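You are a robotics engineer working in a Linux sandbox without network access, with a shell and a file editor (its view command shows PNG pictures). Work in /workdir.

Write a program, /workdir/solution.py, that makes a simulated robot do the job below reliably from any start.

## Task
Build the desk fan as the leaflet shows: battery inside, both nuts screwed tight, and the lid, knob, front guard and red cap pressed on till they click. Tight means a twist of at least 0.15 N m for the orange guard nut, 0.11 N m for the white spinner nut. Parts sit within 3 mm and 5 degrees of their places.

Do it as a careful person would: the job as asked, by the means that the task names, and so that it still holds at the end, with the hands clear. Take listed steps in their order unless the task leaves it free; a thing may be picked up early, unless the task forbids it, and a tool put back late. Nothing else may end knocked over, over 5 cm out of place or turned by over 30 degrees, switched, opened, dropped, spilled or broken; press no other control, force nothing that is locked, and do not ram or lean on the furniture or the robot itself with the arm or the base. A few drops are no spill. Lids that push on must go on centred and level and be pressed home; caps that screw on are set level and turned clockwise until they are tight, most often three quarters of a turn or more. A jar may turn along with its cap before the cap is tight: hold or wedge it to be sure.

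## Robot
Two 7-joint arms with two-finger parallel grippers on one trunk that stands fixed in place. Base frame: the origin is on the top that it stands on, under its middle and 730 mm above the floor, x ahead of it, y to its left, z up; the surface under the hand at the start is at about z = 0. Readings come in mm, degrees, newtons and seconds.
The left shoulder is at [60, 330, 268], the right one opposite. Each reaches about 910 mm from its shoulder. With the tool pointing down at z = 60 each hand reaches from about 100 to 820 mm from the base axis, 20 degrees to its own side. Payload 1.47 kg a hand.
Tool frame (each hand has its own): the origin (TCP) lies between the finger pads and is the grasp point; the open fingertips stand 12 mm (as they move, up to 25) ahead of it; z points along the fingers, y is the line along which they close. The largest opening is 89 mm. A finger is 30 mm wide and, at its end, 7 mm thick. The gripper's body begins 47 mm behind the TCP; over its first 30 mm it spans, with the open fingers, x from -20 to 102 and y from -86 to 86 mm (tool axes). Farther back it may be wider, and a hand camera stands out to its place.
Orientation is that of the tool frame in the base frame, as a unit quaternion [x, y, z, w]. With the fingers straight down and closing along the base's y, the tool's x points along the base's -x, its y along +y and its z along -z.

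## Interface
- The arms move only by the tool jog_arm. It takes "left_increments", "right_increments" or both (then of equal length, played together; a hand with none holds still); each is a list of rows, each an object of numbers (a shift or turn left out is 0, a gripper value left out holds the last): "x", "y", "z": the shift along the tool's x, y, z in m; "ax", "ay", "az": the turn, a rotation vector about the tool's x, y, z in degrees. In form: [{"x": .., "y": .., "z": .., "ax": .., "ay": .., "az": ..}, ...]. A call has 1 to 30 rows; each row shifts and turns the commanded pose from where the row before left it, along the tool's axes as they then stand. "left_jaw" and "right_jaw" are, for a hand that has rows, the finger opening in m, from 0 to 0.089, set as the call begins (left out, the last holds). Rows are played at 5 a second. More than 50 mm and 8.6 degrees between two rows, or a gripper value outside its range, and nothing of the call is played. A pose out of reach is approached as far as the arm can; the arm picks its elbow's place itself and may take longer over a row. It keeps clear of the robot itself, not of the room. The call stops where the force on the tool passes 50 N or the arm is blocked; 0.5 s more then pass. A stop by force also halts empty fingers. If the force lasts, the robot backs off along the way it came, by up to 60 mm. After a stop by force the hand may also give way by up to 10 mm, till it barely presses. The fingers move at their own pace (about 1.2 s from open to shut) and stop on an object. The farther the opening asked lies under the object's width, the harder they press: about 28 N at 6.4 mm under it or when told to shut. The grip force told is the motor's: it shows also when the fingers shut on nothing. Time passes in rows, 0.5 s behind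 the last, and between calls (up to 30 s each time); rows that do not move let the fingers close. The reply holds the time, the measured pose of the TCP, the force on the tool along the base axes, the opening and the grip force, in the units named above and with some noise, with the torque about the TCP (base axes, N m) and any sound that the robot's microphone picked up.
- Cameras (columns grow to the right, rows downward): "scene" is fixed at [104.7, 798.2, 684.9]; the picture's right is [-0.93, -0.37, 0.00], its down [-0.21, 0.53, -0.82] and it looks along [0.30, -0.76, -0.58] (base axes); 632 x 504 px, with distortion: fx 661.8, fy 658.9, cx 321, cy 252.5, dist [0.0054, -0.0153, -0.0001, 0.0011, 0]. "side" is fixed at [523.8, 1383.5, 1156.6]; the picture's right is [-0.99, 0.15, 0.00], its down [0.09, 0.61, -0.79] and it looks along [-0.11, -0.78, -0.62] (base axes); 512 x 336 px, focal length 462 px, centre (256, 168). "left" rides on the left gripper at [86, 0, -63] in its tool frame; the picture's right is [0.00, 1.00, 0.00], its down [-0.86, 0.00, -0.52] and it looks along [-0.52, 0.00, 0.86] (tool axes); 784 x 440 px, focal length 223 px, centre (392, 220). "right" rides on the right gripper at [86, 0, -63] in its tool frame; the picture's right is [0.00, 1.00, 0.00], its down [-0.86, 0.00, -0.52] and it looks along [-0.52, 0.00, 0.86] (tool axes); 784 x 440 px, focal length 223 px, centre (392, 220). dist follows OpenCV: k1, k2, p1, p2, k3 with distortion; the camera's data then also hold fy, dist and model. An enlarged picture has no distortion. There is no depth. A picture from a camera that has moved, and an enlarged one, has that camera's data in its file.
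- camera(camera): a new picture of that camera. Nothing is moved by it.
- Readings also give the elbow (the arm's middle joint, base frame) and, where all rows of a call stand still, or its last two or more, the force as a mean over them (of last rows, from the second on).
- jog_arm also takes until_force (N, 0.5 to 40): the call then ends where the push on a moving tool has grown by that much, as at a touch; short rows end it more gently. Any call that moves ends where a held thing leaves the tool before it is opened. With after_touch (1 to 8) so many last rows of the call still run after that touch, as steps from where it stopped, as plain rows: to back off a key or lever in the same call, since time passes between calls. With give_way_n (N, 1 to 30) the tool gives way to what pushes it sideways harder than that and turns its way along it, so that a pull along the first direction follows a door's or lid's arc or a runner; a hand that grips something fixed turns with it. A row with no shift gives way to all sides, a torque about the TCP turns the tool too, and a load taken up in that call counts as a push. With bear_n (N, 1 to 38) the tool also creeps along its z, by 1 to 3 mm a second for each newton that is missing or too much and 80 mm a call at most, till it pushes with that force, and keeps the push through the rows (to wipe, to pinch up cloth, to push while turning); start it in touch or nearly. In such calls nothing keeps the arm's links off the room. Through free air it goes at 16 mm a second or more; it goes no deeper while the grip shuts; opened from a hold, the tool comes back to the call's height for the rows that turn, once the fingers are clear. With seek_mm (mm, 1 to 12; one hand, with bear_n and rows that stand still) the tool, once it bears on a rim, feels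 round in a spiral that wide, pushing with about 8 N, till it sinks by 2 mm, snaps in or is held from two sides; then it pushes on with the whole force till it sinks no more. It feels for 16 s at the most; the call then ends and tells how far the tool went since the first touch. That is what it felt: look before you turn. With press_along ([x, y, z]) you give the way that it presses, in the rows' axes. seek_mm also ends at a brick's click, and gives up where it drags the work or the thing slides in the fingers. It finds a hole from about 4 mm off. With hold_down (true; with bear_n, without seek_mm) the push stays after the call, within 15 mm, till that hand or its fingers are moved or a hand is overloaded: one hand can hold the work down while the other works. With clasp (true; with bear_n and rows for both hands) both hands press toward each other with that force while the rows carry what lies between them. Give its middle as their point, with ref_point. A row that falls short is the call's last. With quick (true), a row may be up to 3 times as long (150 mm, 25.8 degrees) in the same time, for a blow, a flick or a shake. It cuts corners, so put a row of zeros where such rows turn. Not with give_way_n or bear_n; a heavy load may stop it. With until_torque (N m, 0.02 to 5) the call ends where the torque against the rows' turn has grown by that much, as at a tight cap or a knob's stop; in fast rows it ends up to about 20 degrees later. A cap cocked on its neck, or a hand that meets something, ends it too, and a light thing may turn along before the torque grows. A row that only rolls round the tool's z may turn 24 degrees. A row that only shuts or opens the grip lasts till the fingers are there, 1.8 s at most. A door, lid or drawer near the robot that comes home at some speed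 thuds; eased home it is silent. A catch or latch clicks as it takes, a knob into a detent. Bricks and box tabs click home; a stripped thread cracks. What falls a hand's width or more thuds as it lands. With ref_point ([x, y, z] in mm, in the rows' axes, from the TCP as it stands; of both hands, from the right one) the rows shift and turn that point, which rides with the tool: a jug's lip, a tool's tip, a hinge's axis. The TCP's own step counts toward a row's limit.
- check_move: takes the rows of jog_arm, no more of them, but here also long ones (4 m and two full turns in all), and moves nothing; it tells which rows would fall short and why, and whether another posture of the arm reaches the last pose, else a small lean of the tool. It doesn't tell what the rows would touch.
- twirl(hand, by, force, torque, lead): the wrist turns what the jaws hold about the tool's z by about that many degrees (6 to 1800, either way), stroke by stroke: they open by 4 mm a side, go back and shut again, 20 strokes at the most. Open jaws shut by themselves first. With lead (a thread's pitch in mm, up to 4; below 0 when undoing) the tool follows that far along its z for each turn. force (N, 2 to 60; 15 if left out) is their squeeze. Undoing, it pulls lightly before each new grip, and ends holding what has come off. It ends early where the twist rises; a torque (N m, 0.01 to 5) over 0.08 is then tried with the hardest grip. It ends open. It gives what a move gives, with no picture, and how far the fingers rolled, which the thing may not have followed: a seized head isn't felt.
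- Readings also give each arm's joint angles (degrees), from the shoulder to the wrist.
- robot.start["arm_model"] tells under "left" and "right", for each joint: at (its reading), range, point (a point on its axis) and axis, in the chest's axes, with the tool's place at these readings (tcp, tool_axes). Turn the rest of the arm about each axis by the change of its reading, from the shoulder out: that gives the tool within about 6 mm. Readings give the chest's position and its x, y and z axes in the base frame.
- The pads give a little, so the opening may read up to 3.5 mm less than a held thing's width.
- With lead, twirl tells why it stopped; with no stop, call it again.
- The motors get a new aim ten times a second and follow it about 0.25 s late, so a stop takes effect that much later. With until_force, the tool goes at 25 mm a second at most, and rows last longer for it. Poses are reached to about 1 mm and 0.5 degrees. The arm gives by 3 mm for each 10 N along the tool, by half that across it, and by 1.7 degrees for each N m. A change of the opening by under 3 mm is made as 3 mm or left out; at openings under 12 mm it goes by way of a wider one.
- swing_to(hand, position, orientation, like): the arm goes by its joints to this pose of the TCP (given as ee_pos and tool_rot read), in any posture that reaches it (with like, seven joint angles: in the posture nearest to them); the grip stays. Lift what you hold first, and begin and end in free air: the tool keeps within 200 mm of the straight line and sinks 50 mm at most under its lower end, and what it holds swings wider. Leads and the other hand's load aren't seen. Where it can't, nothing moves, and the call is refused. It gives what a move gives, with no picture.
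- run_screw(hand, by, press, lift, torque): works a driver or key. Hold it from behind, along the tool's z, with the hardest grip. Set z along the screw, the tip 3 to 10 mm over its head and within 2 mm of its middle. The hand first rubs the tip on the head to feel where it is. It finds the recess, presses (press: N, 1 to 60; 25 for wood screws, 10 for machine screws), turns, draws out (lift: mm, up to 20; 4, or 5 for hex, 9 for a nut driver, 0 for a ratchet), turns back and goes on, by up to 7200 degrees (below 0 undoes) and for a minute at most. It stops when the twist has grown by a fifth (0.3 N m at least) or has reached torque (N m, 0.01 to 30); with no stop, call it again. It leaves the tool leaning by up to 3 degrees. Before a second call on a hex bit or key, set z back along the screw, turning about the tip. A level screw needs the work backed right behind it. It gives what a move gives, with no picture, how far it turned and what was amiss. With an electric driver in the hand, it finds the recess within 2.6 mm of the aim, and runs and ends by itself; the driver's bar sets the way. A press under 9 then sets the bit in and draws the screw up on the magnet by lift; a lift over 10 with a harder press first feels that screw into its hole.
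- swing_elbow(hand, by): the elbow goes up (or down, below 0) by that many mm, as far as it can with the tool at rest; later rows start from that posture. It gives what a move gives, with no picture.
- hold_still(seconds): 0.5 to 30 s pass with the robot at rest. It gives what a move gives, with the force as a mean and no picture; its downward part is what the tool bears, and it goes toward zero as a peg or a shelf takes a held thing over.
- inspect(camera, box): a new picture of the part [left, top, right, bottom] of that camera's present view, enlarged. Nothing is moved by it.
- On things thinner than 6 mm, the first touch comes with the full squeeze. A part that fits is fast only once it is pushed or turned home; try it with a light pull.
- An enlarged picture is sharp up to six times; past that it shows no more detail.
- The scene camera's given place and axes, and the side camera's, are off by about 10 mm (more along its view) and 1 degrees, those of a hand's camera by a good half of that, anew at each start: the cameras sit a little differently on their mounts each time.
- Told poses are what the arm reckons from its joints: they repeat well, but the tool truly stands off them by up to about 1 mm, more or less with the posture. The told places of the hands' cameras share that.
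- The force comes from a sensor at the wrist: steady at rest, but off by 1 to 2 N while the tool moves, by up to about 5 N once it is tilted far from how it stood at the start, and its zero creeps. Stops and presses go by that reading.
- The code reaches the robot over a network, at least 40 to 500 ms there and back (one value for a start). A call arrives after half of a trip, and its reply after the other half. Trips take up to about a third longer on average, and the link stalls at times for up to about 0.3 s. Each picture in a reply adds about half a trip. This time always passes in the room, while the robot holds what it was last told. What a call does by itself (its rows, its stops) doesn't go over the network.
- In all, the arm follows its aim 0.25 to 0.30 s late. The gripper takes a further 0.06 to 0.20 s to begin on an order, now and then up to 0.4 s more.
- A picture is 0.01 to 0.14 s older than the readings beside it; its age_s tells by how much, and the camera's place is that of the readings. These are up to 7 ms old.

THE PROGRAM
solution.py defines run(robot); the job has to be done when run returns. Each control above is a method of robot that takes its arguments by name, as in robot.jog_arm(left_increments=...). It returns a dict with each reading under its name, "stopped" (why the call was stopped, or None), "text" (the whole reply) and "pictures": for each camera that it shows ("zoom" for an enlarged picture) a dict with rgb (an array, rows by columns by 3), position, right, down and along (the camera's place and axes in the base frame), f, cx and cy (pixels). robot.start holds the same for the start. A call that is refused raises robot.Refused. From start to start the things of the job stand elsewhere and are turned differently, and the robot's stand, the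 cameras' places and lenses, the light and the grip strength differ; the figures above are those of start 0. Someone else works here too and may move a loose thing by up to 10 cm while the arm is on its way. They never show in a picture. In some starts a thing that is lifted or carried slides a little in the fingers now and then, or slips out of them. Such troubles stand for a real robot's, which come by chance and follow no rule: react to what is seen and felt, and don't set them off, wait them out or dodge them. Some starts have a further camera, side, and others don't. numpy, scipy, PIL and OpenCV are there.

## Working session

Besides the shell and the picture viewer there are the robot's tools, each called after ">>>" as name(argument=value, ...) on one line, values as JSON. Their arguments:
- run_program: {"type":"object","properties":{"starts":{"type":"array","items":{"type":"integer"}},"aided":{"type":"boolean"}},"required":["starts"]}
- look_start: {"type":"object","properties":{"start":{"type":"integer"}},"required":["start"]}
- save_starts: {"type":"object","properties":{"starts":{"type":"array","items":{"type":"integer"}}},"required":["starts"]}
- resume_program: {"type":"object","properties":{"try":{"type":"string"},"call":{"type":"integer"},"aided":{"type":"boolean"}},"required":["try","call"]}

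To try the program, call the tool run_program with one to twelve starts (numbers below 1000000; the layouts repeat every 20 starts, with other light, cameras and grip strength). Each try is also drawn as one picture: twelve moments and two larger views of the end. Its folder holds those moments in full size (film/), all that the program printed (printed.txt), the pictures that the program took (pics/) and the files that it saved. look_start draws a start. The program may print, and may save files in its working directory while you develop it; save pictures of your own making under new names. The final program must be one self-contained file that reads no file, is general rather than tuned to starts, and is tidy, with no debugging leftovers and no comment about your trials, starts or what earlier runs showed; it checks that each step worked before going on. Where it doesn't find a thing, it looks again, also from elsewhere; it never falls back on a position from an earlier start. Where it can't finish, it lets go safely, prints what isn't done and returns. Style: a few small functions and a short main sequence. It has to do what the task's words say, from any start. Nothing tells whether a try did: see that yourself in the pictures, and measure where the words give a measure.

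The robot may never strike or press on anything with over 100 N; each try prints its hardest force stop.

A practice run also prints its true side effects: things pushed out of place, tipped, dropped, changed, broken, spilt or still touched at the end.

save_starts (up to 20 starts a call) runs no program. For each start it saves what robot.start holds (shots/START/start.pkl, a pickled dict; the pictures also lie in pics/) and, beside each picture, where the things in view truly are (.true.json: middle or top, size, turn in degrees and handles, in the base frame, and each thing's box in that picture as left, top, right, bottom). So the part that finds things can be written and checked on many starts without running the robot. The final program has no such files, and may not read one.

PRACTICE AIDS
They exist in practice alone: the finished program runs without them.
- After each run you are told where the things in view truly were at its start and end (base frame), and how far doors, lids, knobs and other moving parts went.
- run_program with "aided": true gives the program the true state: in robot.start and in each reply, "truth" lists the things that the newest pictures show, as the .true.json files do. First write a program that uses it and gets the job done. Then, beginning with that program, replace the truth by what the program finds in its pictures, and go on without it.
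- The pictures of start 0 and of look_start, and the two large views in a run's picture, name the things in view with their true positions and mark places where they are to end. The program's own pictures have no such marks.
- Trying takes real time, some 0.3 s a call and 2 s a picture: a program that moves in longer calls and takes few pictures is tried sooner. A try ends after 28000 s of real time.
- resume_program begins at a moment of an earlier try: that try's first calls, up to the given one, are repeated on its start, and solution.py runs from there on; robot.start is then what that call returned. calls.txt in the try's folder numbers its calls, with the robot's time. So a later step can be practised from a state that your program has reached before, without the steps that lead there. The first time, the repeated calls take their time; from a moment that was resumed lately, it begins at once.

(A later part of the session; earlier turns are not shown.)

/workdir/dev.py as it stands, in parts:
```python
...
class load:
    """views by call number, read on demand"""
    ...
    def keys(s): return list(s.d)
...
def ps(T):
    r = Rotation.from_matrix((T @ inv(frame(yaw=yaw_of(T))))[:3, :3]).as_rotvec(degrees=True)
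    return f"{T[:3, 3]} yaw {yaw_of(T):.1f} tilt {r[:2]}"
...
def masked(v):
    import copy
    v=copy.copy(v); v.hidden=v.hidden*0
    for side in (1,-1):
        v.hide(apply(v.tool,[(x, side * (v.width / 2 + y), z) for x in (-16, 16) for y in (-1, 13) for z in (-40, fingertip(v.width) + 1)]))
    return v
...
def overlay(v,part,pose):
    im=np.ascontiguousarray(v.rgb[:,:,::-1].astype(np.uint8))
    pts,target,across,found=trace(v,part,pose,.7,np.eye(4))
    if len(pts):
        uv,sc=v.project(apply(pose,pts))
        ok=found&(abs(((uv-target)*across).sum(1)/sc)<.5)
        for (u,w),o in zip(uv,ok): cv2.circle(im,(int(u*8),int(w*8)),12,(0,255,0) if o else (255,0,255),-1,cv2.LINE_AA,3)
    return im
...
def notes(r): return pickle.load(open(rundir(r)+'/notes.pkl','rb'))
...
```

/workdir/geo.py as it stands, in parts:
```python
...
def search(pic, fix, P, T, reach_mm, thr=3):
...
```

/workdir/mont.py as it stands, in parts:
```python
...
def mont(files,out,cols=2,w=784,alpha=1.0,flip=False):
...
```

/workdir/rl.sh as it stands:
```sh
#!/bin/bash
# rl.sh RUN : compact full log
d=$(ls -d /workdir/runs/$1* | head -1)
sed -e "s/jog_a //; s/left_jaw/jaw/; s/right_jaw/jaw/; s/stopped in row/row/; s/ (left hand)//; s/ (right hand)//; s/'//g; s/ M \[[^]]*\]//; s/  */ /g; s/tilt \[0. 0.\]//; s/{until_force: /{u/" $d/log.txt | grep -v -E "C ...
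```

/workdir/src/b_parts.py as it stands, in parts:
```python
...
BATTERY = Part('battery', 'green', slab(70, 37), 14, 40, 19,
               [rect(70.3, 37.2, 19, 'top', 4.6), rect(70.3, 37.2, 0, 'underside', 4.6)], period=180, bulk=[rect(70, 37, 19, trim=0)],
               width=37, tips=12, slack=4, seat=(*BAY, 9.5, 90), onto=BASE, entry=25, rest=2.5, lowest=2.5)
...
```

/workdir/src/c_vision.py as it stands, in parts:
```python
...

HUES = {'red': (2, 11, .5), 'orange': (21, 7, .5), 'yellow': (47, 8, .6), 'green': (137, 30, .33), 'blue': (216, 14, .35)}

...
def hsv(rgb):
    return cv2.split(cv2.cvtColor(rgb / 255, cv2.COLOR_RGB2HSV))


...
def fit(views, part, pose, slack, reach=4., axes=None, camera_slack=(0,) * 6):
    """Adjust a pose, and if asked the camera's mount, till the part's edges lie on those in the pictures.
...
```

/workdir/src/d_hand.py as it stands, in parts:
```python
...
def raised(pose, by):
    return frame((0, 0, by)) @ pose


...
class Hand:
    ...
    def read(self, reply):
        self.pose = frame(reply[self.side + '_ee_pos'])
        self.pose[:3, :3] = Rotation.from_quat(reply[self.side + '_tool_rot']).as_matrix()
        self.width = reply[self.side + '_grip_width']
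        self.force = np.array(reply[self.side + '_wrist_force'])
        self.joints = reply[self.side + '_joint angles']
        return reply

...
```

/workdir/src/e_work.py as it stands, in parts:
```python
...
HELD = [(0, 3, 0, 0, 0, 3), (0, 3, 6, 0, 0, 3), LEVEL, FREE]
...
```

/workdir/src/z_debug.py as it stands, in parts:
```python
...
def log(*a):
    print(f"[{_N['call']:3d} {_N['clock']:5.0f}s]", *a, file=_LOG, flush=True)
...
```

```bash
cd /workdir && ./rl.sh 030_start24 86 205 190 | grep -v "^\[[ 0-9]* [0-9]*s\] seat" | head -150
```

```text
[ 86 150s] l -> [518.0, 102.4, 239.5] y174.7 t30.2 j [37, 65, 10] el [245, 217, 472] w 69.9 23.7 F [0.2, 0.5, -0.3] 
[ 87 152s] l -> [408.5, 112.7, 51.0] y174.7 t30.0 j [28, 113, 6] el [195, 211, 505] w 69.9 23.9 F [2.2, 2.3, 10.1] 
[ 88 153s] l {u4.5} -> [408.3, 113.1, 51.5] y174.9 t30.0 j [28, 113, 6] el [195, 211, 505] w 69.9 24.1 F [2.4, 0.3, 1.1] row 3: TOUCH 
[ 89 156s] l {jaw: 0.078} -> [405.9, 113.0, 50.9] y174.4 t30.3 j [28, 113, 7] el [195, 210, 505] w 78.3 0.0 F [0.1, 0.5, 0.7] 
[ 90 158s] l -> [418.5, 111.5, 73.0] y174.4 t30.3 j [27, 109, 7] el [195, 213, 506] w 78.3 0.0 F [0.0, 0.6, 0.7] 
[ 91 159s] l {jaw: 0.084} -> [428.3, 110.6, 89.7] y174.4 t30.3 j [27, 106, 8] el [196, 216, 507] w 84.4 0.1 F [0.1, 0.4, 0.6] 
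[ 91 159s] grasp [408.85 114.97 40.17] yaw -95.7  room 13.4
[ 92 161s] l -> [519.1, 101.2, 245.5] y174.4 t30.2 j [38, 63, 10] el [247, 219, 471] w 84.4 0.0 F [0.5, 0.4, 0.7] 
[ 93 165s] l {jaw: 0.051} -> [409.2, 115.1, 270.5] y-95.8 t0.3 j [-14, 124, 120] el [60, 357, 564] w 51.3 0.0 F [0.2, 0.1, -0.1] 
[ 94 168s] l {jaw: 0.051} -> [408.4, 115.6, 85.2] y-95.5 t0.2 j [3, 140, 115] el [114, 292, 558] w 51.3 0.1 F [0.2, 0.0, 0.1] 
[ 95 168s] fit battery [409.02 113.61 4. ] yaw 84.5  q 0.30 moved [ 0.18 -1.36 0. ] T [387.0, 116.0, 14.0] 84.0 0
[ 95 168s] setback the battery is not where it was expected
[ 95 168s] SETBACK the battery is not where it was expected
[ 96 170s] l {jaw: 0.0513} -> [408.4, 115.6, 85.3] y-95.5 t0.4 j [3, 140, 115] el [114, 292, 558] w 51.3 0.1 F [0.1, 0.0, 0.0] 
[ 97 172s] l -> [408.1, 115.2, 110.1] y-95.5 t0.2 j [-1, 139, 117] el [102, 305, 562] w 51.3 0.0 F [0.1, 0.0, -0.1] 
[ 98 174s] l {jaw: 0.051} -> [408.0, 115.4, 130.1] y-95.5 t0.2 j [-3, 138, 117] el [94, 315, 563] w 51.3 0.1 F [0.2, 0.0, -0.3] 
[ 99 175s] swing l {hand: left, by: 250} -> [408.0, 115.4, 130.0] y-95.5 t0.3 j [-3, 138, 117] el [94, 315, 563] w 51.3 0.1 F [0.2, 0.1, -0.4] [left hand out of reach, approached as far as t
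[100 175s] fit battery [409.05 113.54 4. ] yaw 84.4  q 0.35 moved [ 0.21 -1.44 0. ] T [387.0, 116.0, 14.0] 84.0 0
[100 175s] setback the battery is not where it was expected
[101 177s] l -> [408.6, 114.9, 269.9] y-95.5 t0.2 j [-14, 123, 121] el [63, 358, 564] w 51.3 0.0 F [0.1, 0.0, -0.4] 
[102 184s] l -> [291.7, 8.2, 287.6] y20.7 t0.3 j [-20, 123, -94] el [98, 389, 557] w 51.3 0.0 F [0.0, 0.0, -0.1] 
[103 186s] l -> [281.7, -1.0, 288.6] y0.0 t0.3 j [-21, 123, -112] el [107, 389, 556] w 51.3 0.1 F [0.1, 0.1, -0.2] 
[105 186s] fit battery [386.56 116.07 4. ] yaw 84.3  q 0.81 moved [ 0.14 -2.02 0. ] T [387.0, 116.0, 14.0] 84.0 0
[105 186s] FOUND battery 0 [386.56 116.07 4. ] yaw 84.3 
[106 186s] fit rear guard [366.66 279.81 4. ] yaw 0.0  q 1.00 moved [ 0.12 -0.56 0. ] T [367.0, 280.0, 24.0] -90.0 0
[106 186s] FOUND rear guard 0 [366.66 279.81 4. ] yaw 0.0 
[107 186s] fit blade [244.69 167.94 4. ] yaw -0.0  q 0.95 moved [ 0.21 -0.29 0. ] T [239.0, 158.0, 15.0] -120.0 0
[107 186s] FOUND blade 0 [244.69 167.94 4. ] yaw -0.0 
[107 186s] grasp [386.56 116.07 40.17] yaw -95.7  room 23.4
[107 186s] grasp [386.56 116.07 40.17] yaw -95.7  room 23.4
[108 195s] l {jaw: 0.051} -> [379.3, 105.8, 271.6] y-117.1 t0.4 j [-17, 126, 103] el [51, 373, 562] w 51.3 0.0 F [-0.2, 0.1, -0.2] 
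[109 196s] l {jaw: 0.051} -> [387.5, 115.1, 269.2] y-96.2 t0.3 j [-17, 127, 121] el [48, 368, 563] w 51.3 0.1 F [0.2, 0.1, -0.1] 
[110 199s] l {jaw: 0.051} -> [386.4, 116.7, 85.9] y-95.3 t0.0 j [-1, 144, 118] el [101, 305, 562] w 51.3 0.1 F [0.0, -0.1, -0.1] 
[111 199s] fit battery [387.06 115.71 4. ] yaw 84.4  q 1.00 moved [ 0.5 -0.36 0. ] T [387.0, 116.0, 14.0] 84.0 0
[112 202s] l {u6} -> [386.7, 116.3, 54.9] y-95.8 t0.1 j [4, 145, 116] el [118, 285, 557] w 51.3 0.1 F [0.0, 0.1, -0.1] 
[113 203s] l {u6} -> [387.3, 115.2, 55.2] y-95.8 t0.1 j [4, 145, 116] el [118, 284, 556] w 51.3 0.0 F [-0.1, 0.2, -0.2] 
[114 205s] l {u6} -> [386.8, 116.2, 55.0] y-95.3 t0.2 j [4, 145, 116] el [118, 285, 557] w 51.3 0.0 F [0.1, 0.0, -0.3] 
[115 207s] l {u6} -> [387.2, 115.3, 55.0] y-95.8 t0.1 j [4, 145, 116] el [118, 284, 556] w 51.3 0.1 F [0.0, 0.0, -0.3] 
[116 208s] l {u6} -> [387.2, 115.3, 55.0] y-95.8 t0.1 j [4, 145, 116] el [118, 284, 556] w 51.3 0.1 F [0.0, 0.0, -0.2] 
[117 211s] l {u4.5} -> [386.9, 116.3, 40.7] y-95.3 t0.4 j [7, 146, 115] el [126, 276, 553] w 51.3 0.0 F [0.0, -0.1, -0.1] 
[118 211s] fit battery [387.36 115.74 4. ] yaw 84.4  q 1.00 moved [0.29 0.02 0. ] T [387.0, 116.0, 14.0] 84.0 0
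[119 214s] l {jaw: 0.028} -> [387.0, 116.3, 40.8] y-95.2 t0.7 j [7, 145, 114] el [126, 276, 553] w 36.9 22.3 F [0.1, 0.0, 0.2] 
[120 216s] l {u4.5} -> [387.4, 116.5, 70.3] y-95.3 t0.7 j [2, 145, 116] el [110, 295, 559] w 36.9 22.2 F [0.0, 0.0, -1.2] 
[121 216s] held battery [387.31 116.09 34. ] yaw 84.6  q 1.00 moved [-0.23 0.02 0. ] T [387.0, 116.0, 43.0] 85.0 0
[122 219s] l -> [387.8, 117.5, 270.0] y-95.3 t0.5 j [-17, 127, 122] el [46, 369, 563] w 36.9 22.5 F [0.0, -0.2, -1.2] 
[123 223s] l -> [246.3, 34.3, 269.4] y116.4 t0.8 j [-27, 133, 4] el [73, 420, 552] w 36.9 22.2 F [0.2, 0.1, -1.1] 
[123 223s] INJECT battery [246.3 34.3 269.4] rel. seat [ 25.49 14.35 255.9 ]
[124 226s] l {jaw: 0.046} -> [220.3, 20.6, 270.1] y89.8 t0.3 j [-28, 134, -17] el [81, 422, 550] w 46.4 0.0 F [0.1, 0.2, -0.2] [heard: thud]
[125 228s] l {jaw: 0.046} -> [220.4, 20.5, 270.1] y89.8 t0.3 j [-27, 134, -17] el [81, 422, 550] w 46.4 0.1 F [0.2, -0.1, -0.2] 
[125 228s] setback injected drop
[125 228s] SETBACK injected drop
[126 230s] l {jaw: 0.041} -> [220.4, 20.5, 270.1] y89.8 t0.3 j [-27, 134, -17] el [81, 422, 550] w 41.0 0.1 F [0.1, 0.0, -0.2] 
[127 231s] swing l {hand: left, by: 250} -> [220.4, 20.6, 269.9] y89.9 t0.4 j [-25, 134, -23] el [48, 409, 555] w 41.0 0.0 F [0.1, -0.1, -0.2] [left hand out of reach, approached as far as t
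[128 231s] fit battery [387.36 115.74 4. ] yaw 84.4  q 0.00 moved [0. 0. 0.] T [243.0, 42.0, 48.0] -61.0 0
[128 231s] setback the battery is not where it was expected
[129 235s] l -> [282.6, -2.6, 289.2] y0.2 t0.3 j [-17, 122, -117] el [80, 372, 562] w 41.0 0.0 F [0.0, -0.2, -0.1] 
[131 235s] fit battery [242.73 41.96 36.7 ] yaw 119.0  q 1.00 moved [-3.68 -6.13 32.7 ] T [243.0, 42.0, 48.0] -61.0 0
[133 238s] l -> [283.0, 57.3, 289.0] y0.2 t0.3 j [-28, 130, -117] el [73, 429, 549] w 41.0 0.0 F [0.1, -0.2, -0.1] 
[134 238s] confirm battery [242.89 41.49 37.89] yaw 118.8 tilt [-0.97 -1.88] q 0.96
[134 238s] FOUND battery 0 [242.89 41.49 37.89] yaw 118.8 tilt [-0.97 -1.88]
[135 238s] fit blade [244.82 167.84 4. ] yaw -0.0  q 0.95 moved [ 0.13 -0.1 0. ] T [239.0, 158.0, 15.0] -120.0 0
[135 238s] FOUND blade 0 [244.82 167.84 4. ] yaw -0.0 
[135 238s] grasp [241.71 42.1 74.04] yaw 118.8 tilt [-0.97 -1.88] room 51.0
[135 238s] grasp [241.71 42.1 74.04] yaw 118.8 tilt [-0.97 -1.88] room 51.0
[136 243s] l {jaw: 0.051} -> [235.2, 46.3, 270.1] y118.5 t1.9 j [-30, 138, -2] el [11, 416, 549] w 51.3 0.0 F [0.1, -0.1, -0.3] 
[137 245s] l {jaw: 0.051} -> [240.3, 43.1, 118.9] y118.9 t2.5 j [-17, 154, -1] el [44, 360, 564] w 51.3 0.1 F [-0.2, -0.1, -0.1] 
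[138 245s] fit battery [243.15 41.41 37.9 ] yaw 118.7 tilt [-0.97 -1.88] q 0.99 moved [ 0.26 -0.08 0.01] T [243.0, 42.0, 48.0] -61.0 0
[139 248s] l {u6} -> [242.0, 41.4, 88.8] y118.9 t1.8 j [-11, 155, -1] el [59, 335, 566] w 51.3 0.2 F [-0.1, -0.1, 0.0] 
[140 250s] l {u6} -> [241.7, 42.6, 89.0] y118.4 t2.3 j [-12, 156, -2] el [57, 337, 566] w 51.3 0.1 F [0.0, -0.2, -0.1] 
[141 252s] l {u6} -> [241.7, 42.5, 88.9] y118.9 t1.8 j [-11, 156, -1] el [58, 336, 566] w 51.3 0.0 F [0.2, 0.0, -0.1] 
[142 254s] l {u4.5} -> [241.7, 41.8, 73.8] y118.4 t2.5 j [-9, 156, -1] el [64, 325, 566] w 51.3 0.1 F [0.2, -0.2, -0.2] 
[143 254s] fit battery [243.7 40.99 38.67] yaw 119.1 tilt [-0.97 -1.88] q 1.00 moved [ 0.55 -0.42 0.77] T [243.0, 42.0, 48.0] -61.0 0
[144 257s] l {jaw: 0.028} -> [241.7, 41.8, 73.9] y118.4 t2.5 j [-9, 156, -1] el [64, 325, 566] w 36.9 22.0 F [0.2, -0.2, -0.1] 
[145 260s] l {u4.5} -> [240.4, 42.6, 104.1] y118.4 t2.5 j [-14, 155, -1] el [50, 349, 565] w 36.9 22.2 F [0.0, -0.2, -1.1] 
[146 260s] held battery [242.27 41.46 69.54] yaw 118.8 tilt [-0.96 -1.88] q 1.00 moved [-0.23 -0.09 0.9 ] T [241.0, 42.0, 78.0] -62.0 0
[147 262s] l -> [234.1, 45.8, 270.6] y118.4 t2.4 j [-30, 138, -1] el [11, 419, 548] w 36.9 22.0 F [-0.1, -0.1, -1.0] 
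[148 264s] l -> [220.5, 20.0, 269.3] y89.9 t0.4 j [-25, 134, -26] el [33, 403, 555] w 36.9 22.4 F [0.0, 0.1, -1.1] 
[149 264s] held battery [220.58 19.18 234.68] yaw 88.9 tilt [0.05 0.03] q 1.00 moved [-0.28 -0. -0. ] T [220.0, 20.0, 243.0] -90.0 2
[150 264s] sight base [282.37 -2.54 4. ] yaw -0.0  q 0.82 moved [-0.05 -0.62 0. ] T [282.0, -2.0, 85.0] -90.0 0
[151 268s] l -> [220.7, 20.7, 85.1] y91.0 t0.3 j [-8, 153, -25] el [68, 323, 566] w 36.9 22.3 F [-0.1, 0.1, -1.0] 
[152 268s] held battery [220.61 19.81 50.48] yaw 90.6 tilt [-0.07 0.16] q 1.00 moved [-0.1 -0. -0. ] T [220.0, 21.0, 59.0] -89.0 2
[153 270s] l {u6} -> [220.9, 20.5, 76.1] y90.5 t0.3 j [-7, 153, -26] el [71, 316, 565] w 36.9 23.0 F [0.0, 0.0, -0.9] 
[154 273s] l {u4.5} -> [221.2, 20.1, 51.2] y90.6 t0.6 j [-2, 154, -25] el [80, 293, 563] w 36.9 22.7 F [0.0, 0.0, -0.8] 
[155 273s] held battery [221.39 19.26 17.01] yaw 89.8 tilt [ 0.02 -0.15] q 1.00 moved [0.1 0. 0.43] T [221.0, 20.0, 25.0] -90.0 2
[156 276s] l {jaw: 0.041} -> [221.2, 20.0, 51.0] y90.0 t0.7 j [-2, 154, -26] el [80, 293, 563] w 40.7 0.1 F [0.0, -0.5, -1.1] 
[157 278s] l -> [221.0, 20.0, 75.9] y90.2 t0.6 j [-7, 153, -26] el [71, 315, 565] w 41.0 0.1 F [-0.1, 0.0, -0.3] 
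[158 279s] l {jaw: 0.051} -> [220.7, 19.9, 96.3] y90.0 t0.7 j [-10, 152, -25] el [64, 331, 566] w 51.3 0.0 F [0.0, 0.1, -0.5] 
[159 279s] fit battery [221.31 19.73 13.48] yaw 90.0  q 1.00 moved [-0.08 0.47 -3.53] T [221.0, 20.0, 23.0] -90.0 0
[159 279s] ===== lid
[160 282s] l -> [217.9, 19.8, 269.6] y90.0 t0.7 j [-26, 135, -25] el [33, 404, 555] w 51.3 0.0 F [0.1, 0.1, -0.4] 
[161 287s] l -> [318.4, 420.0, 291.3] y-89.8 t0.1 j [-43, 141, 81] el [-101, 341, 518] w 51.3 0.1 F [0.2, 0.0, -0.2] 
[161 287s] grasp [ 222.44 -154.37 39.42] yaw -89.9  room 48.0
[162 293s] r {jaw: 0.026} -> [221.9, -154.3, 269.7] y-89.7 t0.2 j [-50, 149, -41] el [-60, -476, 498] w 25.5 0.1 F [0.0, 0.2, 0.2] 
[163 295s] r {jaw: 0.026} -> [222.2, -155.0, 84.4] y-90.3 t0.1 j [-34, 173, -41] el [-17, -421, 541] w 25.5 0.1 F [-0.1, 0.4, 0.0] 
[164 295s] fit lid [ 223.08 -154.36 4. ] yaw 90.0  q 0.99 moved [0.63 0. 0. ] T [223.0, -154.0, 14.0] -90.0 0
[165 298s] r {u6} -> [223.8, -154.1, 56.5] y-89.8 t0.1 j [-26, 174, -42] el [9, -392, 555] w 25.5 0.0 F [-0.1, 0.3, -0.2] 
[166 300s] r {u6} -> [223.0, -154.5, 55.4] y-89.8 t0.1 j [-26, 174, -42] el [9, -392, 555] w 25.5 0.0 F [-0.1, 0.3, 0.1] 
[167 302s] r {u4.5} -> [222.8, -154.8, 39.6] y-90.3 t0.4 j [-21, 175, -41] el [23, -375, 560] w 25.5 0.0 F [0.0, 0.3, 0.0] 
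[168 302s] fit lid [ 223.14 -154.94 4. ] yaw 90.0  q 0.98 moved [ 0.06 -0.58 0. ] T [223.0, -154.0, 14.0] -90.0 0
[169 306s] r {jaw: 0.003} -> [222.8, -154.7, 39.6] y-90.3 t0.3 j [-21, 175, -41] el [23, -375, 560] w 12.2 23.5 F [0.2, 0.3, 0.2] 
[170 308s] r {u4.5} -> [222.6, -155.0, 69.5] y-90.3 t0.4 j [-30, 174, -41] el [-6, -408, 548] w 12.2 23.1 F [0.0, 0.3, -0.2] 
[171 308s] held lid [ 222.76 -154.98 34. ] yaw 89.7  q 1.00 moved [-0.17 0. -0. ] T [223.0, -155.0, 43.0] -90.0 0
[172 310s] r -> [222.1, -154.9, 263.6] y-90.3 t0.5 j [-50, 150, -41] el [-62, -476, 497] w 2.3 0.1 F [0.0, 0.3, -0.3] row 7: the held thing left the tool [heard: thud]
[172 310s] setback row 7: the held thing left the tool; the commanded pose is now the measured one
[172 310s] SETBACK row 7: the held thing left the tool; the commanded pose is now the measured one
[173 313s] r {jaw: 0.02} -> [222.1, -154.7, 263.8] y-90.3 t0.5 j [-50, 150, -41] el [-62, -476, 497] w 19.8 0.0 F [0.1, 0.1, -0.1] 
[174 314s] swing r {hand: right, by: 250} -> [222.1, -154.7, 263.8] y-90.3 t0.5 j [-50, 150, -41] el [-62, -476, 497] w 19.8 0.0 F [0.1, 0.2, 0.0] [right hand out of reach, approached as far
[175 314s] fit lid [ 219.67 -156.03 4. ] yaw 94.2  q 0.16 moved [-3.47 -1.08 0. ] T [207.0, -167.0, 16.0] -50.0 3
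[175 314s] setback the lid is not where it was expected
[176 316s] r -> [222.1, -154.9, 269.6] y-90.3 t0.5 j [-50, 150, -41] el [-61, -476, 497] w 19.8 0.0 F [0.0, 0.4, 0.0] 
[177 319s] r -> [282.1, -1.8, 288.5] y0.0 t0.2 j [-16, 123, -120] el [62, -366, 563] w 19.8 0.0 F [0.0, 0.2, 0.1] 
[179 319s] fit lid [ 206.59 -166.55 5.52] yaw 130.7 tilt [-0.68 1.86] q 0.97 moved [ 0.23 -0.01 1.52] T [207.0, -167.0, 16.0] -50.0 3
[179 319s] FOUND lid 0 [ 206.59 -166.55 5.52] yaw 130.7 tilt [-0.68 1.86]
[180 319s] fit knob [ 212.73 -240.85 5.54] yaw 0.0  q 1.00 moved [0.16 0.47 0. ] T [213.0, -242.0, 13.0] -90.0 0
[180 319s] posture knob 2 [ 212.75 -241.15 3.54] yaw 0.0  q 0.67
[180 319s] posture knob 0 [ 212.75 -241.21 5.03] yaw 0.0  q 1.00
[180 319s] posture knob 1 [ 212.78 -240.39 -1.02] yaw -87.2  q 0.57
[181 319s] fit knob [ 212.76 -241.22 5.03] yaw 0.0  q 1.00 moved [ 0.01 -0.01 0. ] T [213.0, -242.0, 13.0] -90.0 0
[181 319s] FOUND knob 0 [ 212.76 -241.22 5.03] yaw 0.0 
[182 319s] fit guard nut [ 322.63 -136.67 4. ] yaw 0.0  q 1.00 moved [-0.03 0.39 0. ] T [323.0, -137.0, 11.0] -90.0 0
[182 319s] FOUND guard nut 0 [ 322.63 -136.67 4. ] yaw 0.0 
[182 319s] grasp [ 207.74 -166.13 40.92] yaw -49.3 tilt [-0.68 1.86] room 39.9
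[183 326s] r {jaw: 0.026} -> [215.7, -163.4, 269.9] y-49.2 t2.1 j [-51, 149, -78] el [-38, -497, 494] w 25.5 0.1 F [-0.1, 0.4, -0.2] 
[184 328s] r {jaw: 0.026} -> [209.8, -165.9, 86.4] y-49.1 t1.8 j [-38, 174, -78] el [-11, -452, 530] w 25.5 0.0 F [0.1, 0.1, 0.1] 
[185 328s] fit lid [ 206.9 -166.76 5.52] yaw 130.7 tilt [-0.68 1.86] q 0.99 moved [ 0.31 -0.21 -0.01] T [207.0, -167.0, 16.0] -50.0 3
[186 331s] r {u6} -> [208.9, -166.4, 57.5] y-49.5 t1.9 j [-31, 176, -78] el [9, -423, 546] w 25.5 0.0 F [0.1, 0.3, 0.1] 
[187 333s] r {u6} -> [209.0, -166.3, 57.6] y-49.5 t1.9 j [-31, 176, -78] el [9, -423, 546] w 25.5 0.1 F [0.0, 0.2, 0.1] 
[188 334s] r {u6} -> [207.6, -165.9, 57.4] y-49.0 t1.9 j [-31, 176, -78] el [9, -424, 546] w 25.5 0.1 F [0.1, 0.2, 0.1] 
[189 336s] r {u6} -> [208.8, -166.3, 57.1] y-49.0 t2.4 j [-30, 176, -78] el [11, -422, 547] w 25.5 0.1 F [0.0, 0.3, 0.0] 
[190 339s] r {u4.5} -> [208.0, -166.5, 41.5] y-49.5 t1.9 j [-26, 177, -78] el [23, -404, 554] w 25.5 0.0 F [0.2, 0.4, 0.1] 
[191 339s] fit lid [ 206.8 -166.74 6.46] yaw 130.6 tilt [-0.68 1.86] q 1.00 moved [-0.1 0.02 0.94] T [207.0, -167.0, 16.0] -50.0 3
[192 342s] r {jaw: 0.003} -> [208.0, -166.4, 41.4] y-49.5 t1.9 j [-26, 177, -78] el [23, -404, 554] w 12.2 23.7 F [0.3, 0.5, 0.0] 
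[193 344s] r {u4.5} -> [208.9, -165.7, 71.4] y-49.5 t1.9 j [-35, 176, -78] el [-2, -438, 538] w 12.2 23.9 F [-0.1, 0.3, -0.4] 
[194 344s] held lid [ 207.93 -166.27 36.44] yaw 130.4 tilt [-0.68 1.86] q 1.00 moved [ 0.2 0.17 -0.01] T [208.0, -166.0, 46.0] -50.0 3
[195 347s] r -> [215.6, -163.8, 269.9] y-49.7 t1.9 j [-51, 149, -77] el [-38, -498, 493] w 2.3 0.1 F [0.1, 0.4, 0.0] row 7: the held thing left the tool [heard: thud]
[195 347s] setback row 7: the held thing left the tool; the commanded pose is now the measured one
[195 347s] SETBACK row 7: the held thing left the tool; the commanded pose is now the measured one
[196 350s] r {jaw: 0.02} -> [215.6, -163.8, 269.8] y-49.7 t1.9 j [-51, 149, -77] el [-38, -498, 493] w 19.8 0.1 F [0.1, 0.3, 0.1] 
[197 351s] swing r {hand: right, by: 250} -> [215.6, -163.8, 269.8] y-49.7 t1.9 j [-51, 149, -77] el [-38, -498, 493] w 19.8 0.0 F [0.0, 0.3, 0.1] [right hand out of reach, approached as far
[198 351s] fit lid [ 215.1 -162.67 6.46] yaw 129.3  q 0.93 moved [8.3 4.06 0. ] T [216.0, -164.0, 14.0] -51.0 0
[198 351s] FOUND lid 0 [ 215.1 -162.67 6.46] yaw 129.3 
[199 351s] fit knob [ 212.8 -241.43 5.03] yaw 0.0  q 1.00 moved [ 0.04 -0.21 0. ] T [213.0, -242.0, 13.0] -90.0 0
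[199 351s] posture knob 2 [ 212.77 -241.34 3.46] yaw 0.0  q 0.67
[199 351s] posture knob 0 [ 212.8 -241.42 5.05] yaw 0.0  q 1.00
[199 351s] posture knob 1 [ 212.99 -241.65 -3.68] yaw -73.3  q 0.49
[200 351s] fit knob [ 212.78 -241.49 5.05] yaw 0.0  q 1.00 moved [-0.02 -0.07 0. ] T [213.0, -242.0, 13.0] -90.0 0
[200 351s] FOUND knob 0 [ 212.78 -241.49 5.05] yaw 0.0 
[201 351s] fit guard nut [ 322.87 -136.72 4. ] yaw 0.0  q 1.00 moved [ 0.24 -0.05 0. ] T [323.0, -137.0, 11.0] -90.0 0
[201 351s] FOUND guard nut 0 [ 322.87 -136.72 4. ] yaw 0.0 
[202 351s] fit front guard [ 364.92 -283.69 4. ] yaw 0.0  q 0.95 moved [0.06 0.35 0. ] T [365.0, -284.0, 33.0] -90.0 0
```

```bash
cd /workdir && ./rl.sh 030_start24 40 88 190 | grep -v -E "^\[[ 0-9]* [0-9]*s\] (seat|posture)" | grep -E "FOUND|grasp|=====|^\[ (7[2-9]|8[0-9])"; cat runs/030_start24/printed.txt
```

```text
[ 44 92s] FOUND battery 0 [437.16 94.4 4. ] yaw 84.3 
[ 47 94s] FOUND lid 0 [ 222.44 -154.37 4. ] yaw 90.1 
[ 51 97s] FOUND knob 0 [ 212.57 -241.33 5.54] yaw 0.0 
[ 54 100s] FOUND rear guard 0 [366.55 280.37 4. ] yaw 0.0 
[ 57 103s] FOUND guard nut 0 [ 322.66 -137.06 4. ] yaw 0.0 
[ 60 105s] FOUND blade 0 [244.48 168.23 4. ] yaw -0.0 
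[ 64 107s] FOUND spinner nut 0 [ 397.73 -136.7 3.77] yaw 0.0 
[ 67 111s] FOUND front guard 0 [ 364.85 -284.04 4. ] yaw 0.0 
[ 71 113s] FOUND red cap 0 [ 213.02 -312.12 4.36] yaw 0.0 
[ 71 113s] ===== battery
[ 72 122s] r -> [314.9, -374.1, 288.3] y119.5 t0.4 j [-44, 144, 51] el [-105, -307, 515] w 88.9 0.0 F [0.0, 0.3, 0.1] 
[ 73 124s] r -> [319.0, -420.3, 288.4] y90.2 t0.4 j [-41, 142, 71] el [-84, -282, 524] w 88.9 0.1 F [0.1, 0.3, 0.1] 
[ 73 124s] grasp [437.16 94.4 40.17] yaw 84.3  room -7.8
[ 73 124s] grasp [432.41 94.88 32.22] yaw 174.3 tilt [ -1.5 -14.93] room 16.5
[ 74 128s] l {jaw: 0.084} -> [370.3, 100.6, 263.2] y173.8 t15.1 j [-27, 140, 44] el [12, 405, 552] w 84.0 0.0 F [0.2, 0.0, -0.5] 
[ 75 130s] l {jaw: 0.084} -> [419.8, 96.5, 75.5] y174.4 t14.9 j [2, 148, 47] el [112, 292, 559] w 84.0 0.1 F [0.0, -0.2, -0.2] 
[ 76 130s] fit battery [438.24 93.63 4. ] yaw 84.3  q 0.97 moved [ 1.08 -0.77 0. ] T [438.0, 94.0, 14.0] 84.0 0
[ 77 133s] l {u6} -> [428.6, 93.8, 50.4] y174.4 t14.9 j [8, 146, 48] el [133, 272, 551] w 84.0 0.1 F [0.0, -0.1, -0.2] 
[ 78 134s] l {u6} -> [429.3, 95.2, 50.3] y174.4 t14.9 j [8, 146, 48] el [133, 272, 551] w 84.0 0.0 F [0.1, 0.0, -0.3] 
[ 79 136s] l {u6} -> [428.4, 94.5, 50.5] y174.0 t15.3 j [8, 146, 49] el [133, 272, 551] w 84.0 0.1 F [0.1, -0.2, -0.4] 
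[ 80 139s] l {u4.5} -> [433.1, 94.1, 32.1] y174.6 t14.8 j [12, 145, 49] el [148, 259, 543] w 84.0 0.0 F [-0.1, -0.2, -0.4] 
[ 81 139s] fit battery [438.43 93.87 4. ] yaw 84.3  q 0.94 moved [0.18 0.24 0. ] T [438.0, 94.0, 14.0] 84.0 0
[ 82 142s] l {jaw: 0.061} -> [433.1, 94.1, 32.2] y174.5 t14.8 j [12, 145, 49] el [148, 259, 544] w 69.9 23.9 F [0.1, -0.4, 0.2] 
[ 83 145s] l {u4.5} -> [425.6, 94.9, 61.1] y174.6 t14.8 j [6, 147, 48] el [125, 280, 554] w 69.9 23.1 F [-0.1, 0.0, -1.5] 
[ 84 145s] held battery [440.39 96.12 50.86] yaw 84.3 tilt [ -4.23 -44.84] q 1.00 moved [ 9.6 1.47 17.86] T [431.0, 94.0, 42.0] 84.0 0
[ 85 147s] l -> [371.3, 99.8, 263.6] y174.4 t14.8 j [-27, 140, 45] el [12, 403, 553] w 69.9 23.4 F [-0.1, -0.1, -1.6] 
[ 86 150s] l -> [518.0, 102.4, 239.5] y174.7 t30.2 j [37, 65, 10] el [245, 217, 472] w 69.9 23.7 F [0.2, 0.5, -0.3] 
[ 87 152s] l -> [408.5, 112.7, 51.0] y174.7 t30.0 j [28, 113, 6] el [195, 211, 505] w 69.9 23.9 F [2.2, 2.3, 10.1] 
[ 88 153s] l {u4.5} -> [408.3, 113.1, 51.5] y174.9 t30.0 j [28, 113, 6] el [195, 211, 505] w 69.9 24.1 F [2.4, 0.3, 1.1] row 3: TOUCH 
Not done: rear guard, guard nut, blade, spinner nut, front guard, red cap, because the rear guard was not found.
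```

```bash
cd /workdir && cat mont.py; ls runs/030_start24/*.jpg | head -40 | xargs -n1 basename | tr '\n' ' '
```

```text
import sys,cv2,numpy as np,glob,os
def mont(files,out,cols=2,w=784,alpha=1.0,flip=False):
    ims=[]
    for f in files:
        im=cv2.imread(f) if isinstance(f,str) else f
        if flip: im=im[::-1,::-1]
        h=int(w*440/784)
        s=min(w/im.shape[1],h/im.shape[0])
        im=cv2.resize(im,(int(im.shape[1]*s),int(im.shape[0]*s)),interpolation=cv2.INTER_AREA)
        c=np.zeros((h,w,3),np.uint8); c[:im.shape[0],:im.shape[1]]=cv2.convertScaleAbs(im,alpha=alpha)
        if isinstance(f,str): cv2.putText(c,os.path.basename(f)[:-4],(5,18),0,0.6,(0,255,255),2)
        ims.append(c)
    while len(ims)%cols: ims.append(np.zeros_like(ims[0]))
    cv2.imwrite(out,np.vstack([np.hstack(ims[i:i+cols]) for i in range(0,len(ims),cols)]))
def zooms(run): return sorted(glob.glob(f'runs/{run}*/pics/*_zoom.png'))
c044_battery.jpg c047_lid.jpg c050_knob.jpg c051_knob.jpg c054_rearguard.jpg c057_guardnut.jpg c060_blade.jpg c063_spinnernut.jpg c064_spinnernut.jpg c067_frontguard.jpg c070_redcap.jpg c071_redcap.jpg c076_battery.jpg c081_battery.jpg c084_battery.jpg c095_battery.jpg c100_battery.jpg c105_battery.jpg c106_rearguard.jpg c107_blade.jpg c111_battery.jpg c118_battery.jpg c121_battery.jpg c128_battery.jpg c131_battery.jpg c135_blade.jpg c138_battery.jpg c143_battery.jpg c146_battery.jpg c149_battery.jpg c150_base.jpg c152_battery.jpg c155_battery.jpg c159_battery.jpg c164_lid.jpg c168_lid.jpg c171_lid.jpg c175_lid.jpg c179_lid.jpg c180_knob.jpg 
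```

```bash
cd /workdir && cat > t11.py <<'EOF'
exec(open('dev.py').read()); exec(open('src/e_work.py').read())
V=load('030_start24'); N=notes('030_start24')
n=[n for n in N if n['call']==84][0]
v=masked(V[84]); g=n['guess']; holder=v.tool
print(ps(g))
ims=[overlay(v,BATTERY,g)]
for reach in (4,10):
  for rank,slack in enumerate(HELD):
    for sunk in ((0,4,8) if rank==1 else (0,)):
        p,q,_=fit([v],BATTERY,raised(g,-sunk),slack,reach,holder)
        print(reach,rank,sunk,ps(p),round(q,2))
        if (reach,rank) in ((4,0),(10,3),(4,3)): ims.append(overlay(v,BATTERY,p))
mont(ims,'m.png',2)
EOF
python3 t11.py
```

```text
[430.78  94.65  33.  ] yaw 84.3 tilt [ 0. -0.]
4 0 0 [433.32 121.31  33.01] yaw 85.5 tilt [-0.3   0.03] 0.38
4 1 0 [430.85  94.73  32.76] yaw 84.9 tilt [-0.16  0.01] 0.6
4 1 4 [430.07  94.93  31.78] yaw 85.1 tilt [-0.2   0.02] 0.55
4 1 8 [431.3   97.53  24.05] yaw 85.1 tilt [-0.2   0.02] 0.27
4 2 0 [431.28  94.58  33.31] yaw 84.8 tilt [-0.12  0.01] 0.57
4 3 0 [431.38  94.66  33.41] yaw 84.6 tilt [ 0.1  -0.04] 0.57
10 0 0 [433.32 121.29  33.01] yaw 85.5 tilt [-0.31  0.03] 0.38
10 1 0 [430.85  94.73  32.76] yaw 84.9 tilt [-0.16  0.01] 0.6
10 1 4 [430.06  94.89  31.79] yaw 85.0 tilt [-0.18  0.02] 0.52
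10 1 8 [429.24  94.76  30.86] yaw 84.8 tilt [-0.12  0.01] 0.5
10 2 0 [408.25  94.     5.96] yaw 84.6 tilt [-0.06  0.01] 0.55
10 3 0 [440.39  96.12  50.86] yaw 84.3 tilt [ -4.23 -44.84] 1.0
```

View /workdir/m.png

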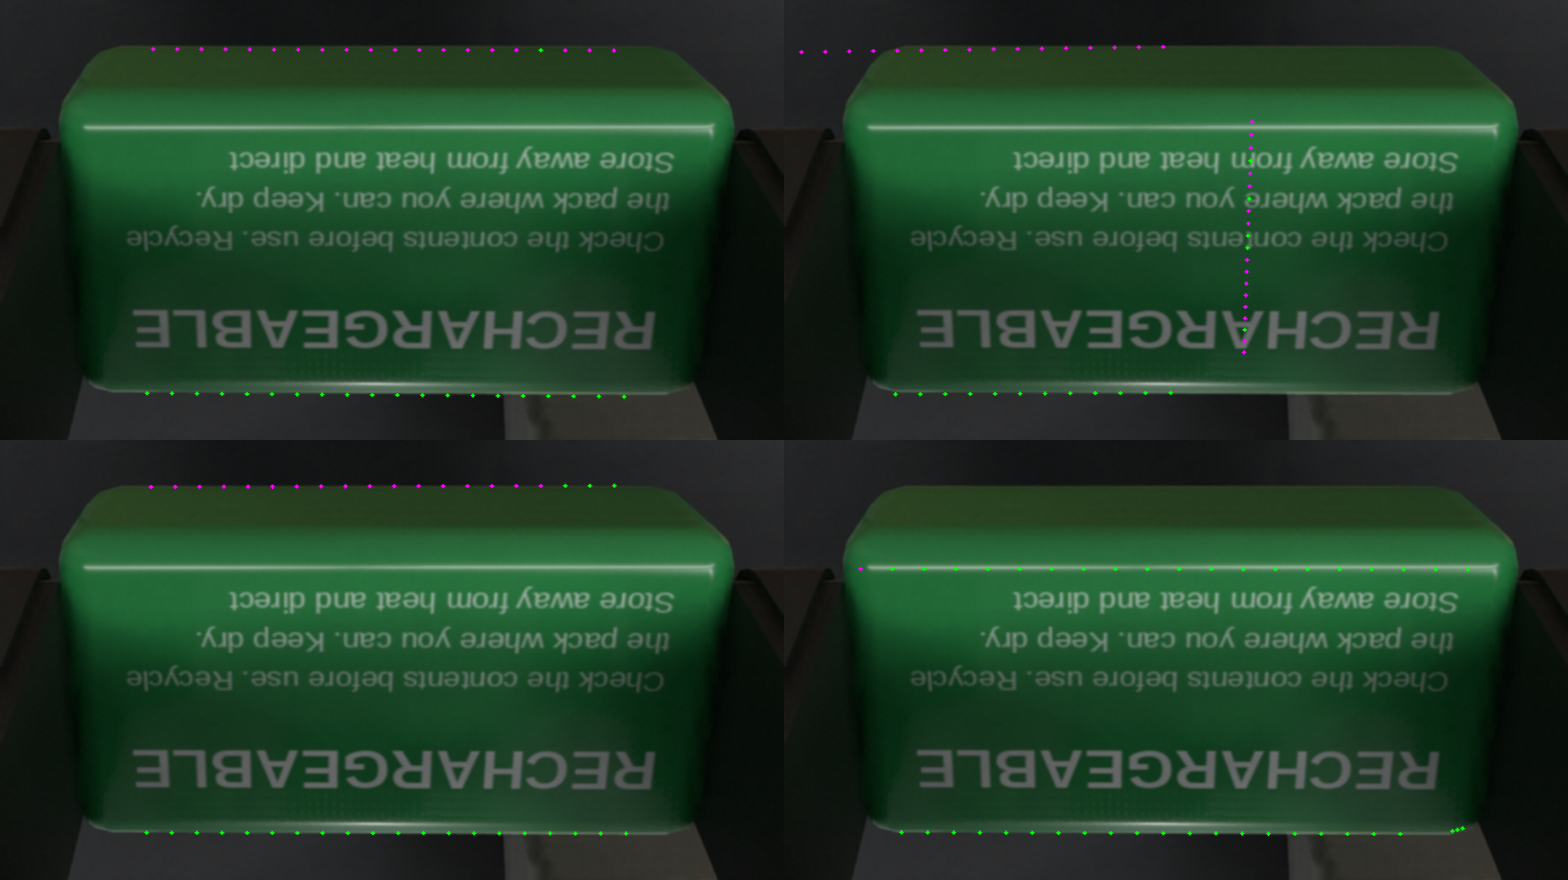

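```bash
cd /workdir && ./rl.sh 030_start21 160 215 175 | grep -E "fit|confirm|FOUND|INJECT|sight" | head -40; ./rl.sh 030_start21 385 412 175 | grep -E "fit|confirm|FOUND|INJECT|sight|seat|grasp"
```

```text
[160 263s] sight base [ 331.67 -103.14 4. ] yaw -0.1  q 0.63 moved [0.21 0.11 0. ] T [331.0, -102.0, 85.0] -90.0 0
[161 266s] INJECT lid [269.6 -81.4 172. ] rel. seat [ -0.51 -0.27 138.5 ]
[168 276s] fit lid [ 292.23 -278.61 4. ] yaw 88.2  q 0.06 moved [-0.03 -1.56 0. ] T [270.0, -80.0, 44.0] -91.0 0
[172 282s] fit lid [ 261.53 -150.44 4. ] yaw -0.1  q 0.57 moved [1.86 0.7 0. ] T [270.0, -80.0, 44.0] -91.0 0
[173 282s] fit lid [261.69 -55.8 4. ] yaw -0.1  q 0.56 moved [ 0.02 -0.67 0. ] T [270.0, -80.0, 44.0] -91.0 0
[174 282s] fit lid [ 437.89 -104.5 43.12] yaw 38.2  q 0.46 moved [-33.78 0.63 39.12] T [270.0, -80.0, 44.0] -91.0 0
[175 282s] fit lid [540.19 9.03 40. ] yaw 19.3  q 0.52 moved [ 8.52 -3.83 0. ] T [270.0, -80.0, 44.0] -91.0 0
[176 282s] fit lid [ 266.22 -134.57 68.28] yaw -0.1  q 0.63 moved [ 2.55 8.56 28.28] T [270.0, -80.0, 44.0] -91.0 0
[177 282s] fit lid [264.83 -66.9 47.13] yaw -0.2  q 0.62 moved [ 1.16 -1.77 7.13] T [270.0, -80.0, 44.0] -91.0 0
[178 282s] fit lid [269. -81.79 105. ] yaw -0.1  q 0.71 moved [ 1.33 -0.66 0. ] T [270.0, -80.0, 44.0] -91.0 0
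[181 290s] confirm lid [271.22 -83.28 134.36] yaw 3.0 tilt [-21.09 -9.72] q 0.38
[182 290s] fit lid [384.54 -99.3 105. ] yaw 34.5  q 0.43 moved [-3.13 7.84 0. ] T [270.0, -80.0, 44.0] -91.0 0
[183 290s] fit lid [481.38 7.13 105. ] yaw 94.8  q 0.44 moved [ 1.71 -1.74 0. ] T [270.0, -80.0, 44.0] -91.0 0
[184 290s] fit lid [ 347.35 -110.06 150. ] yaw 43.2  q 0.40 moved [-2.32 -2.92 0. ] T [270.0, -80.0, 44.0] -91.0 0
[185 290s] fit lid [273.75 -79.72 174.8 ] yaw -0.1  q 0.75 moved [ 2.08 13.42 24.8 ] T [270.0, -80.0, 44.0] -91.0 0
[188 295s] confirm lid [274.98 -72.28 192.44] yaw -0.2 tilt [2.16 0.4 ] q 0.54
[189 295s] fit lid [ 531.43 -101.14 150. ] yaw 90.3  q 0.29 moved [-0.24 -0. 0. ] T [270.0, -80.0, 44.0] -91.0 0
[190 295s] fit lid [ 274.94 -103.81 191.42] yaw -0.1  q 0.79 moved [ 1.27 -0.67 1.42] T [270.0, -80.0, 44.0] -91.0 0
[193 299s] confirm lid [ 275.13 -105.14 196.29] yaw -1.0 tilt [19.11 2.06] q 0.43
[194 299s] fit lid [501.94 -86.82 190. ] yaw -160.9  q 0.80 moved [ 8.27 12.32 0. ] T [270.0, -80.0, 44.0] -91.0 0
[197 302s] confirm lid [499.11 -85.1 182.12] yaw -160.5 tilt [10.2 9.59] q 0.47
[198 302s] fit lid [ 320.78 -103.86 191.58] yaw -0.0  q 0.75 moved [-8.89 1.28 1.58] T [270.0, -80.0, 44.0] -91.0 0
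[201 305s] confirm lid [ 317.07 -104.37 191.14] yaw 4.0 tilt [ 7.23 -12.95] q 0.48
[202 305s] fit lid [ 260.96 -152.94 0. ] yaw -0.5  q 0.38 moved [1.29 0.2 0. ] T [270.0, -80.0, 44.0] -91.0 0
[203 305s] fit lid [261.16 -48.9 0. ] yaw -0.0  q 0.59 moved [1.49 6.23 0. ] T [270.0, -80.0, 44.0] -91.0 0
[204 305s] fit lid [ 476.06 -100.78 0. ] yaw 134.4  q 0.38 moved [0.39 0.35 0. ] T [270.0, -80.0, 44.0] -91.0 0
[207 311s] fit lid [ 414.1 -145.03 4. ] yaw 179.8  q 0.50 moved [0.43 0.11 0. ] T [270.0, -80.0, 44.0] -91.0 0
[208 311s] fit lid [462.55 -32.13 17.78] yaw 100.3 tilt [ 3.68 10.84] q 0.51 moved [ -5.12 -14.99 13.78] T [270.0, -80.0, 44.0] -91.0 0
[209 311s] fit lid [ 259.08 -142.5 5.64] yaw 89.7  q 0.81 moved [-0.59 -5.36 1.64] T [270.0, -80.0, 44.0] -91.0 0
[209 311s] FOUND lid 0 [ 259.08 -142.5 5.64] yaw 89.7 
[212 319s] fit lid [ 263.1 -123.18 36.4 ] yaw 89.8  q 0.51 moved [ 4.02 19.32 30.76] T [270.0, -80.0, 44.0] -91.0 0
[385 513s] fit lid [398.16 -75.66 64.84] yaw 0.2  q 0.70 moved [-1.51 -8.52 24.84] T [270.0, -80.0, 44.0] -91.0 0
[388 518s] confirm lid [397.73 -83.29 97.51] yaw -0.0 tilt [-23.06 -0.43] q 0.47
[389 518s] fit lid [265.34 -62.37 33.52] yaw 0.1  q 0.66 moved [-0.33 4.76 -6.48] T [270.0, -80.0, 44.0] -91.0 0
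[392 521s] confirm lid [263.08 -61.42 29.29] yaw 0.4 tilt [-0.68 1.45] q 0.63
[392 521s] FOUND lid 0 [263.08 -61.42 29.29] yaw 0.4 tilt [-0.68 1.45]
[393 521s] fit blade [292.79 67.85 4. ] yaw 0.8  q 0.95 moved [ 0.14 -0.35 0. ] T [287.0, 58.0, 15.0] -120.0 0
[393 521s] FOUND blade 0 [292.79 67.85 4. ] yaw 0.8 
[393 521s] seat [-7.03 19.71 -4.21] 1.6
[394 525s] grasp [263.97 -61. 64.7 ] yaw -179.6 tilt [-0.68 1.45] room 15.8
[397 531s] fit lid [263.63 -61.79 29.28] yaw 0.1 tilt [-0.68 1.45] q 0.63 moved [ 0.55 -0.37 -0.01] T [270.0, -80.0, 44.0] -91.0 0
[402 538s] fit lid [265.9 -62.43 33.14] yaw -0.2  q 0.66 moved [ 2.82 -1.01 3.84] T [270.0, -80.0, 44.0] -91.0 0
[406 543s] confirm lid [265.28 -62.56 31.37] yaw 0.9 tilt [-2.9 5.6] q 0.61
[406 543s] FOUND lid 0 [265.28 -62.56 31.37] yaw 0.9 tilt [-2.9 5.6]
[407 543s] fit blade [294.24 66.57 4. ] yaw 1.9  q 0.94 moved [ 1.45 -1.28 0. ] T [287.0, 58.0, 15.0] -120.0 0
[407 543s] FOUND blade 0 [294.24 66.57 4. ] yaw 1.9 
[408 543s] sight base [ 331.24 -103.31 4. ] yaw -0.1  q 0.83 moved [-0.43 -0.18 0. ] T [331.0, -102.0, 85.0] -90.0 0
[408 543s] seat [-4.4 18.76 -2.13] 6.3
[408 543s] grasp [268.73 -60.77 66.57] yaw -179.1 tilt [-2.9 5.6] room 15.6
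[411 548s] fit lid [262.04 -60.84 25.43] yaw 1.3 tilt [-2.9 5.6] q 0.64 moved [-3.23 1.72 -5.93] T [270.0, -80.0, 44.0] -91.0 0
```

```bash
cd /workdir && cat > t12.py <<'EOF'
exec(open('dev.py').read())
import re
# hue of strongly saturated pixels in battery pictures
for d in sorted(glob.glob('runs/025_*'))+sorted(glob.glob('runs/030_*')):
    r=os.path.basename(d); V=load(r)
    calls=[int(os.path.basename(f)[1:4]) for f in sorted(glob.glob(d+'/c*_battery.jpg'))][:6]
    H=[]
    for c in calls:
        if c in V.keys():
            h,s,val=hsv(V[c].rgb); m=(s>.3)&(val>.1)&(h>60)&(h<190); H.append(h[m])
    H=np.concatenate(H); print(r,np.percentile(H,[.1,1,5,50,95,99,99.9]))
EOF
python3 t12.py
```

```text
025_start32 [ 77.79 121.76 130.14 136.62 140.27 142.5  156.97]
025_start33 [ 91.84 117.15 128.48 135.51 138.   138.85 170.52]
025_start34 [ 73.   109.94 122.88 133.99 136.   138.35 161.61]
025_start35 [ 85.13 116.71 125.91 134.48 136.6  138.09 163.56]
025_start36 [ 93.7  124.08 130.59 136.66 138.82 139.77 161.88]
025_start37 [120.65 128.95 133.17 139.38 146.68 151.27 169.01]
025_start38 [ 84.7  106.99 121.89 133.14 135.7  137.06 147.03]
025_start39 [103.8  126.51 131.04 136.84 139.5  141.93 152.04]
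025_start41 [126.22 135.47 137.8  142.27 151.26 159.5  185.87]
025_start43 [ 95.5  126.76 131.35 137.02 138.75 140.13 160.29]
025_start46 [ 99.05 127.03 131.3  137.33 139.47 142.05 164.1 ]
025_start48 [102.59 128.16 131.68 138.18 145.07 147.57 168.91]
030_start20 [130.08 132.18 135.07 137.92 139.86 142.05 182.14]
030_start21 [132.32 134.63 136.19 141.13 145.84 149.98 159.39]
030_start23 [133.76 134.89 136.56 140.01 148.67 155.79 184.16]
030_start24 [ 96.05 104.52 113.3  136.85 139.17 140.53 147.14]
```

```bash
cd /workdir && sed -i "s/'green': (137, 30, .33)/'green': (127, 45, .33)/" src/c_vision.py && python3 t11.py && cat > t13.py <<'EOF'
import glob,re,collections
Q=collections.defaultdict(list)
for d in sorted(glob.glob('runs/02[3-9]_*'))+sorted(glob.glob('runs/030_*')):
    for l in open(d+'/log.txt'):
        if '=====' in l: break
        m=re.search(r'fit (?:f\d+ )?([a-z ]+?) +\[.*q (\S+)',l)
        if m: Q[m[1]].append(float(m[2]))
for k,v in Q.items(): print(k,len(v),sorted(v)[:12])
EOF
python3 t13.py
```

```text
[430.78  94.65  33.  ] yaw 84.3 tilt [ 0. -0.]
4 0 0 [423.24  15.58  32.96] yaw 84.5 tilt [-0.04  0.  ] 1.0
4 1 0 [430.98  95.85  32.67] yaw 85.0 tilt [-0.18  0.02] 1.0
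4 1 4 [430.39  94.66  30.49] yaw 84.5 tilt [-0.04  0.  ] 0.92
4 1 8 [429.69  94.95  29.25] yaw 85.0 tilt [-0.19  0.02] 0.9
4 2 0 [431.49  94.58  33.61] yaw 84.5 tilt [-0.05  0.  ] 1.0
4 3 0 [431.5   94.77  33.54] yaw 84.4 tilt [ 0.39 -0.08] 1.0
10 0 0 [422.8   10.91  32.96] yaw 84.5 tilt [-0.04  0.  ] 1.0
10 1 0 [430.99  95.93  32.67] yaw 85.0 tilt [-0.17  0.02] 1.0
10 1 4 [430.39  94.66  30.49] yaw 84.5 tilt [-0.04  0.  ] 0.92
10 1 8 [429.73  95.38  29.25] yaw 85.0 tilt [-0.19  0.02] 0.9
10 2 0 [431.49  94.58  33.61] yaw 84.5 tilt [-0.05  0.  ] 1.0
10 3 0 [431.5   94.77  33.54] yaw 84.3 tilt [ 0.4  -0.08] 1.0Traceback (most recent call last):
  File "/workdir/t13.py", line 7, in <module>
    if m: Q[m[1]].append(float(m[2]))
                         ~~~~~^^^^^^
ValueError: could not convert string to float: '*1.00'
```

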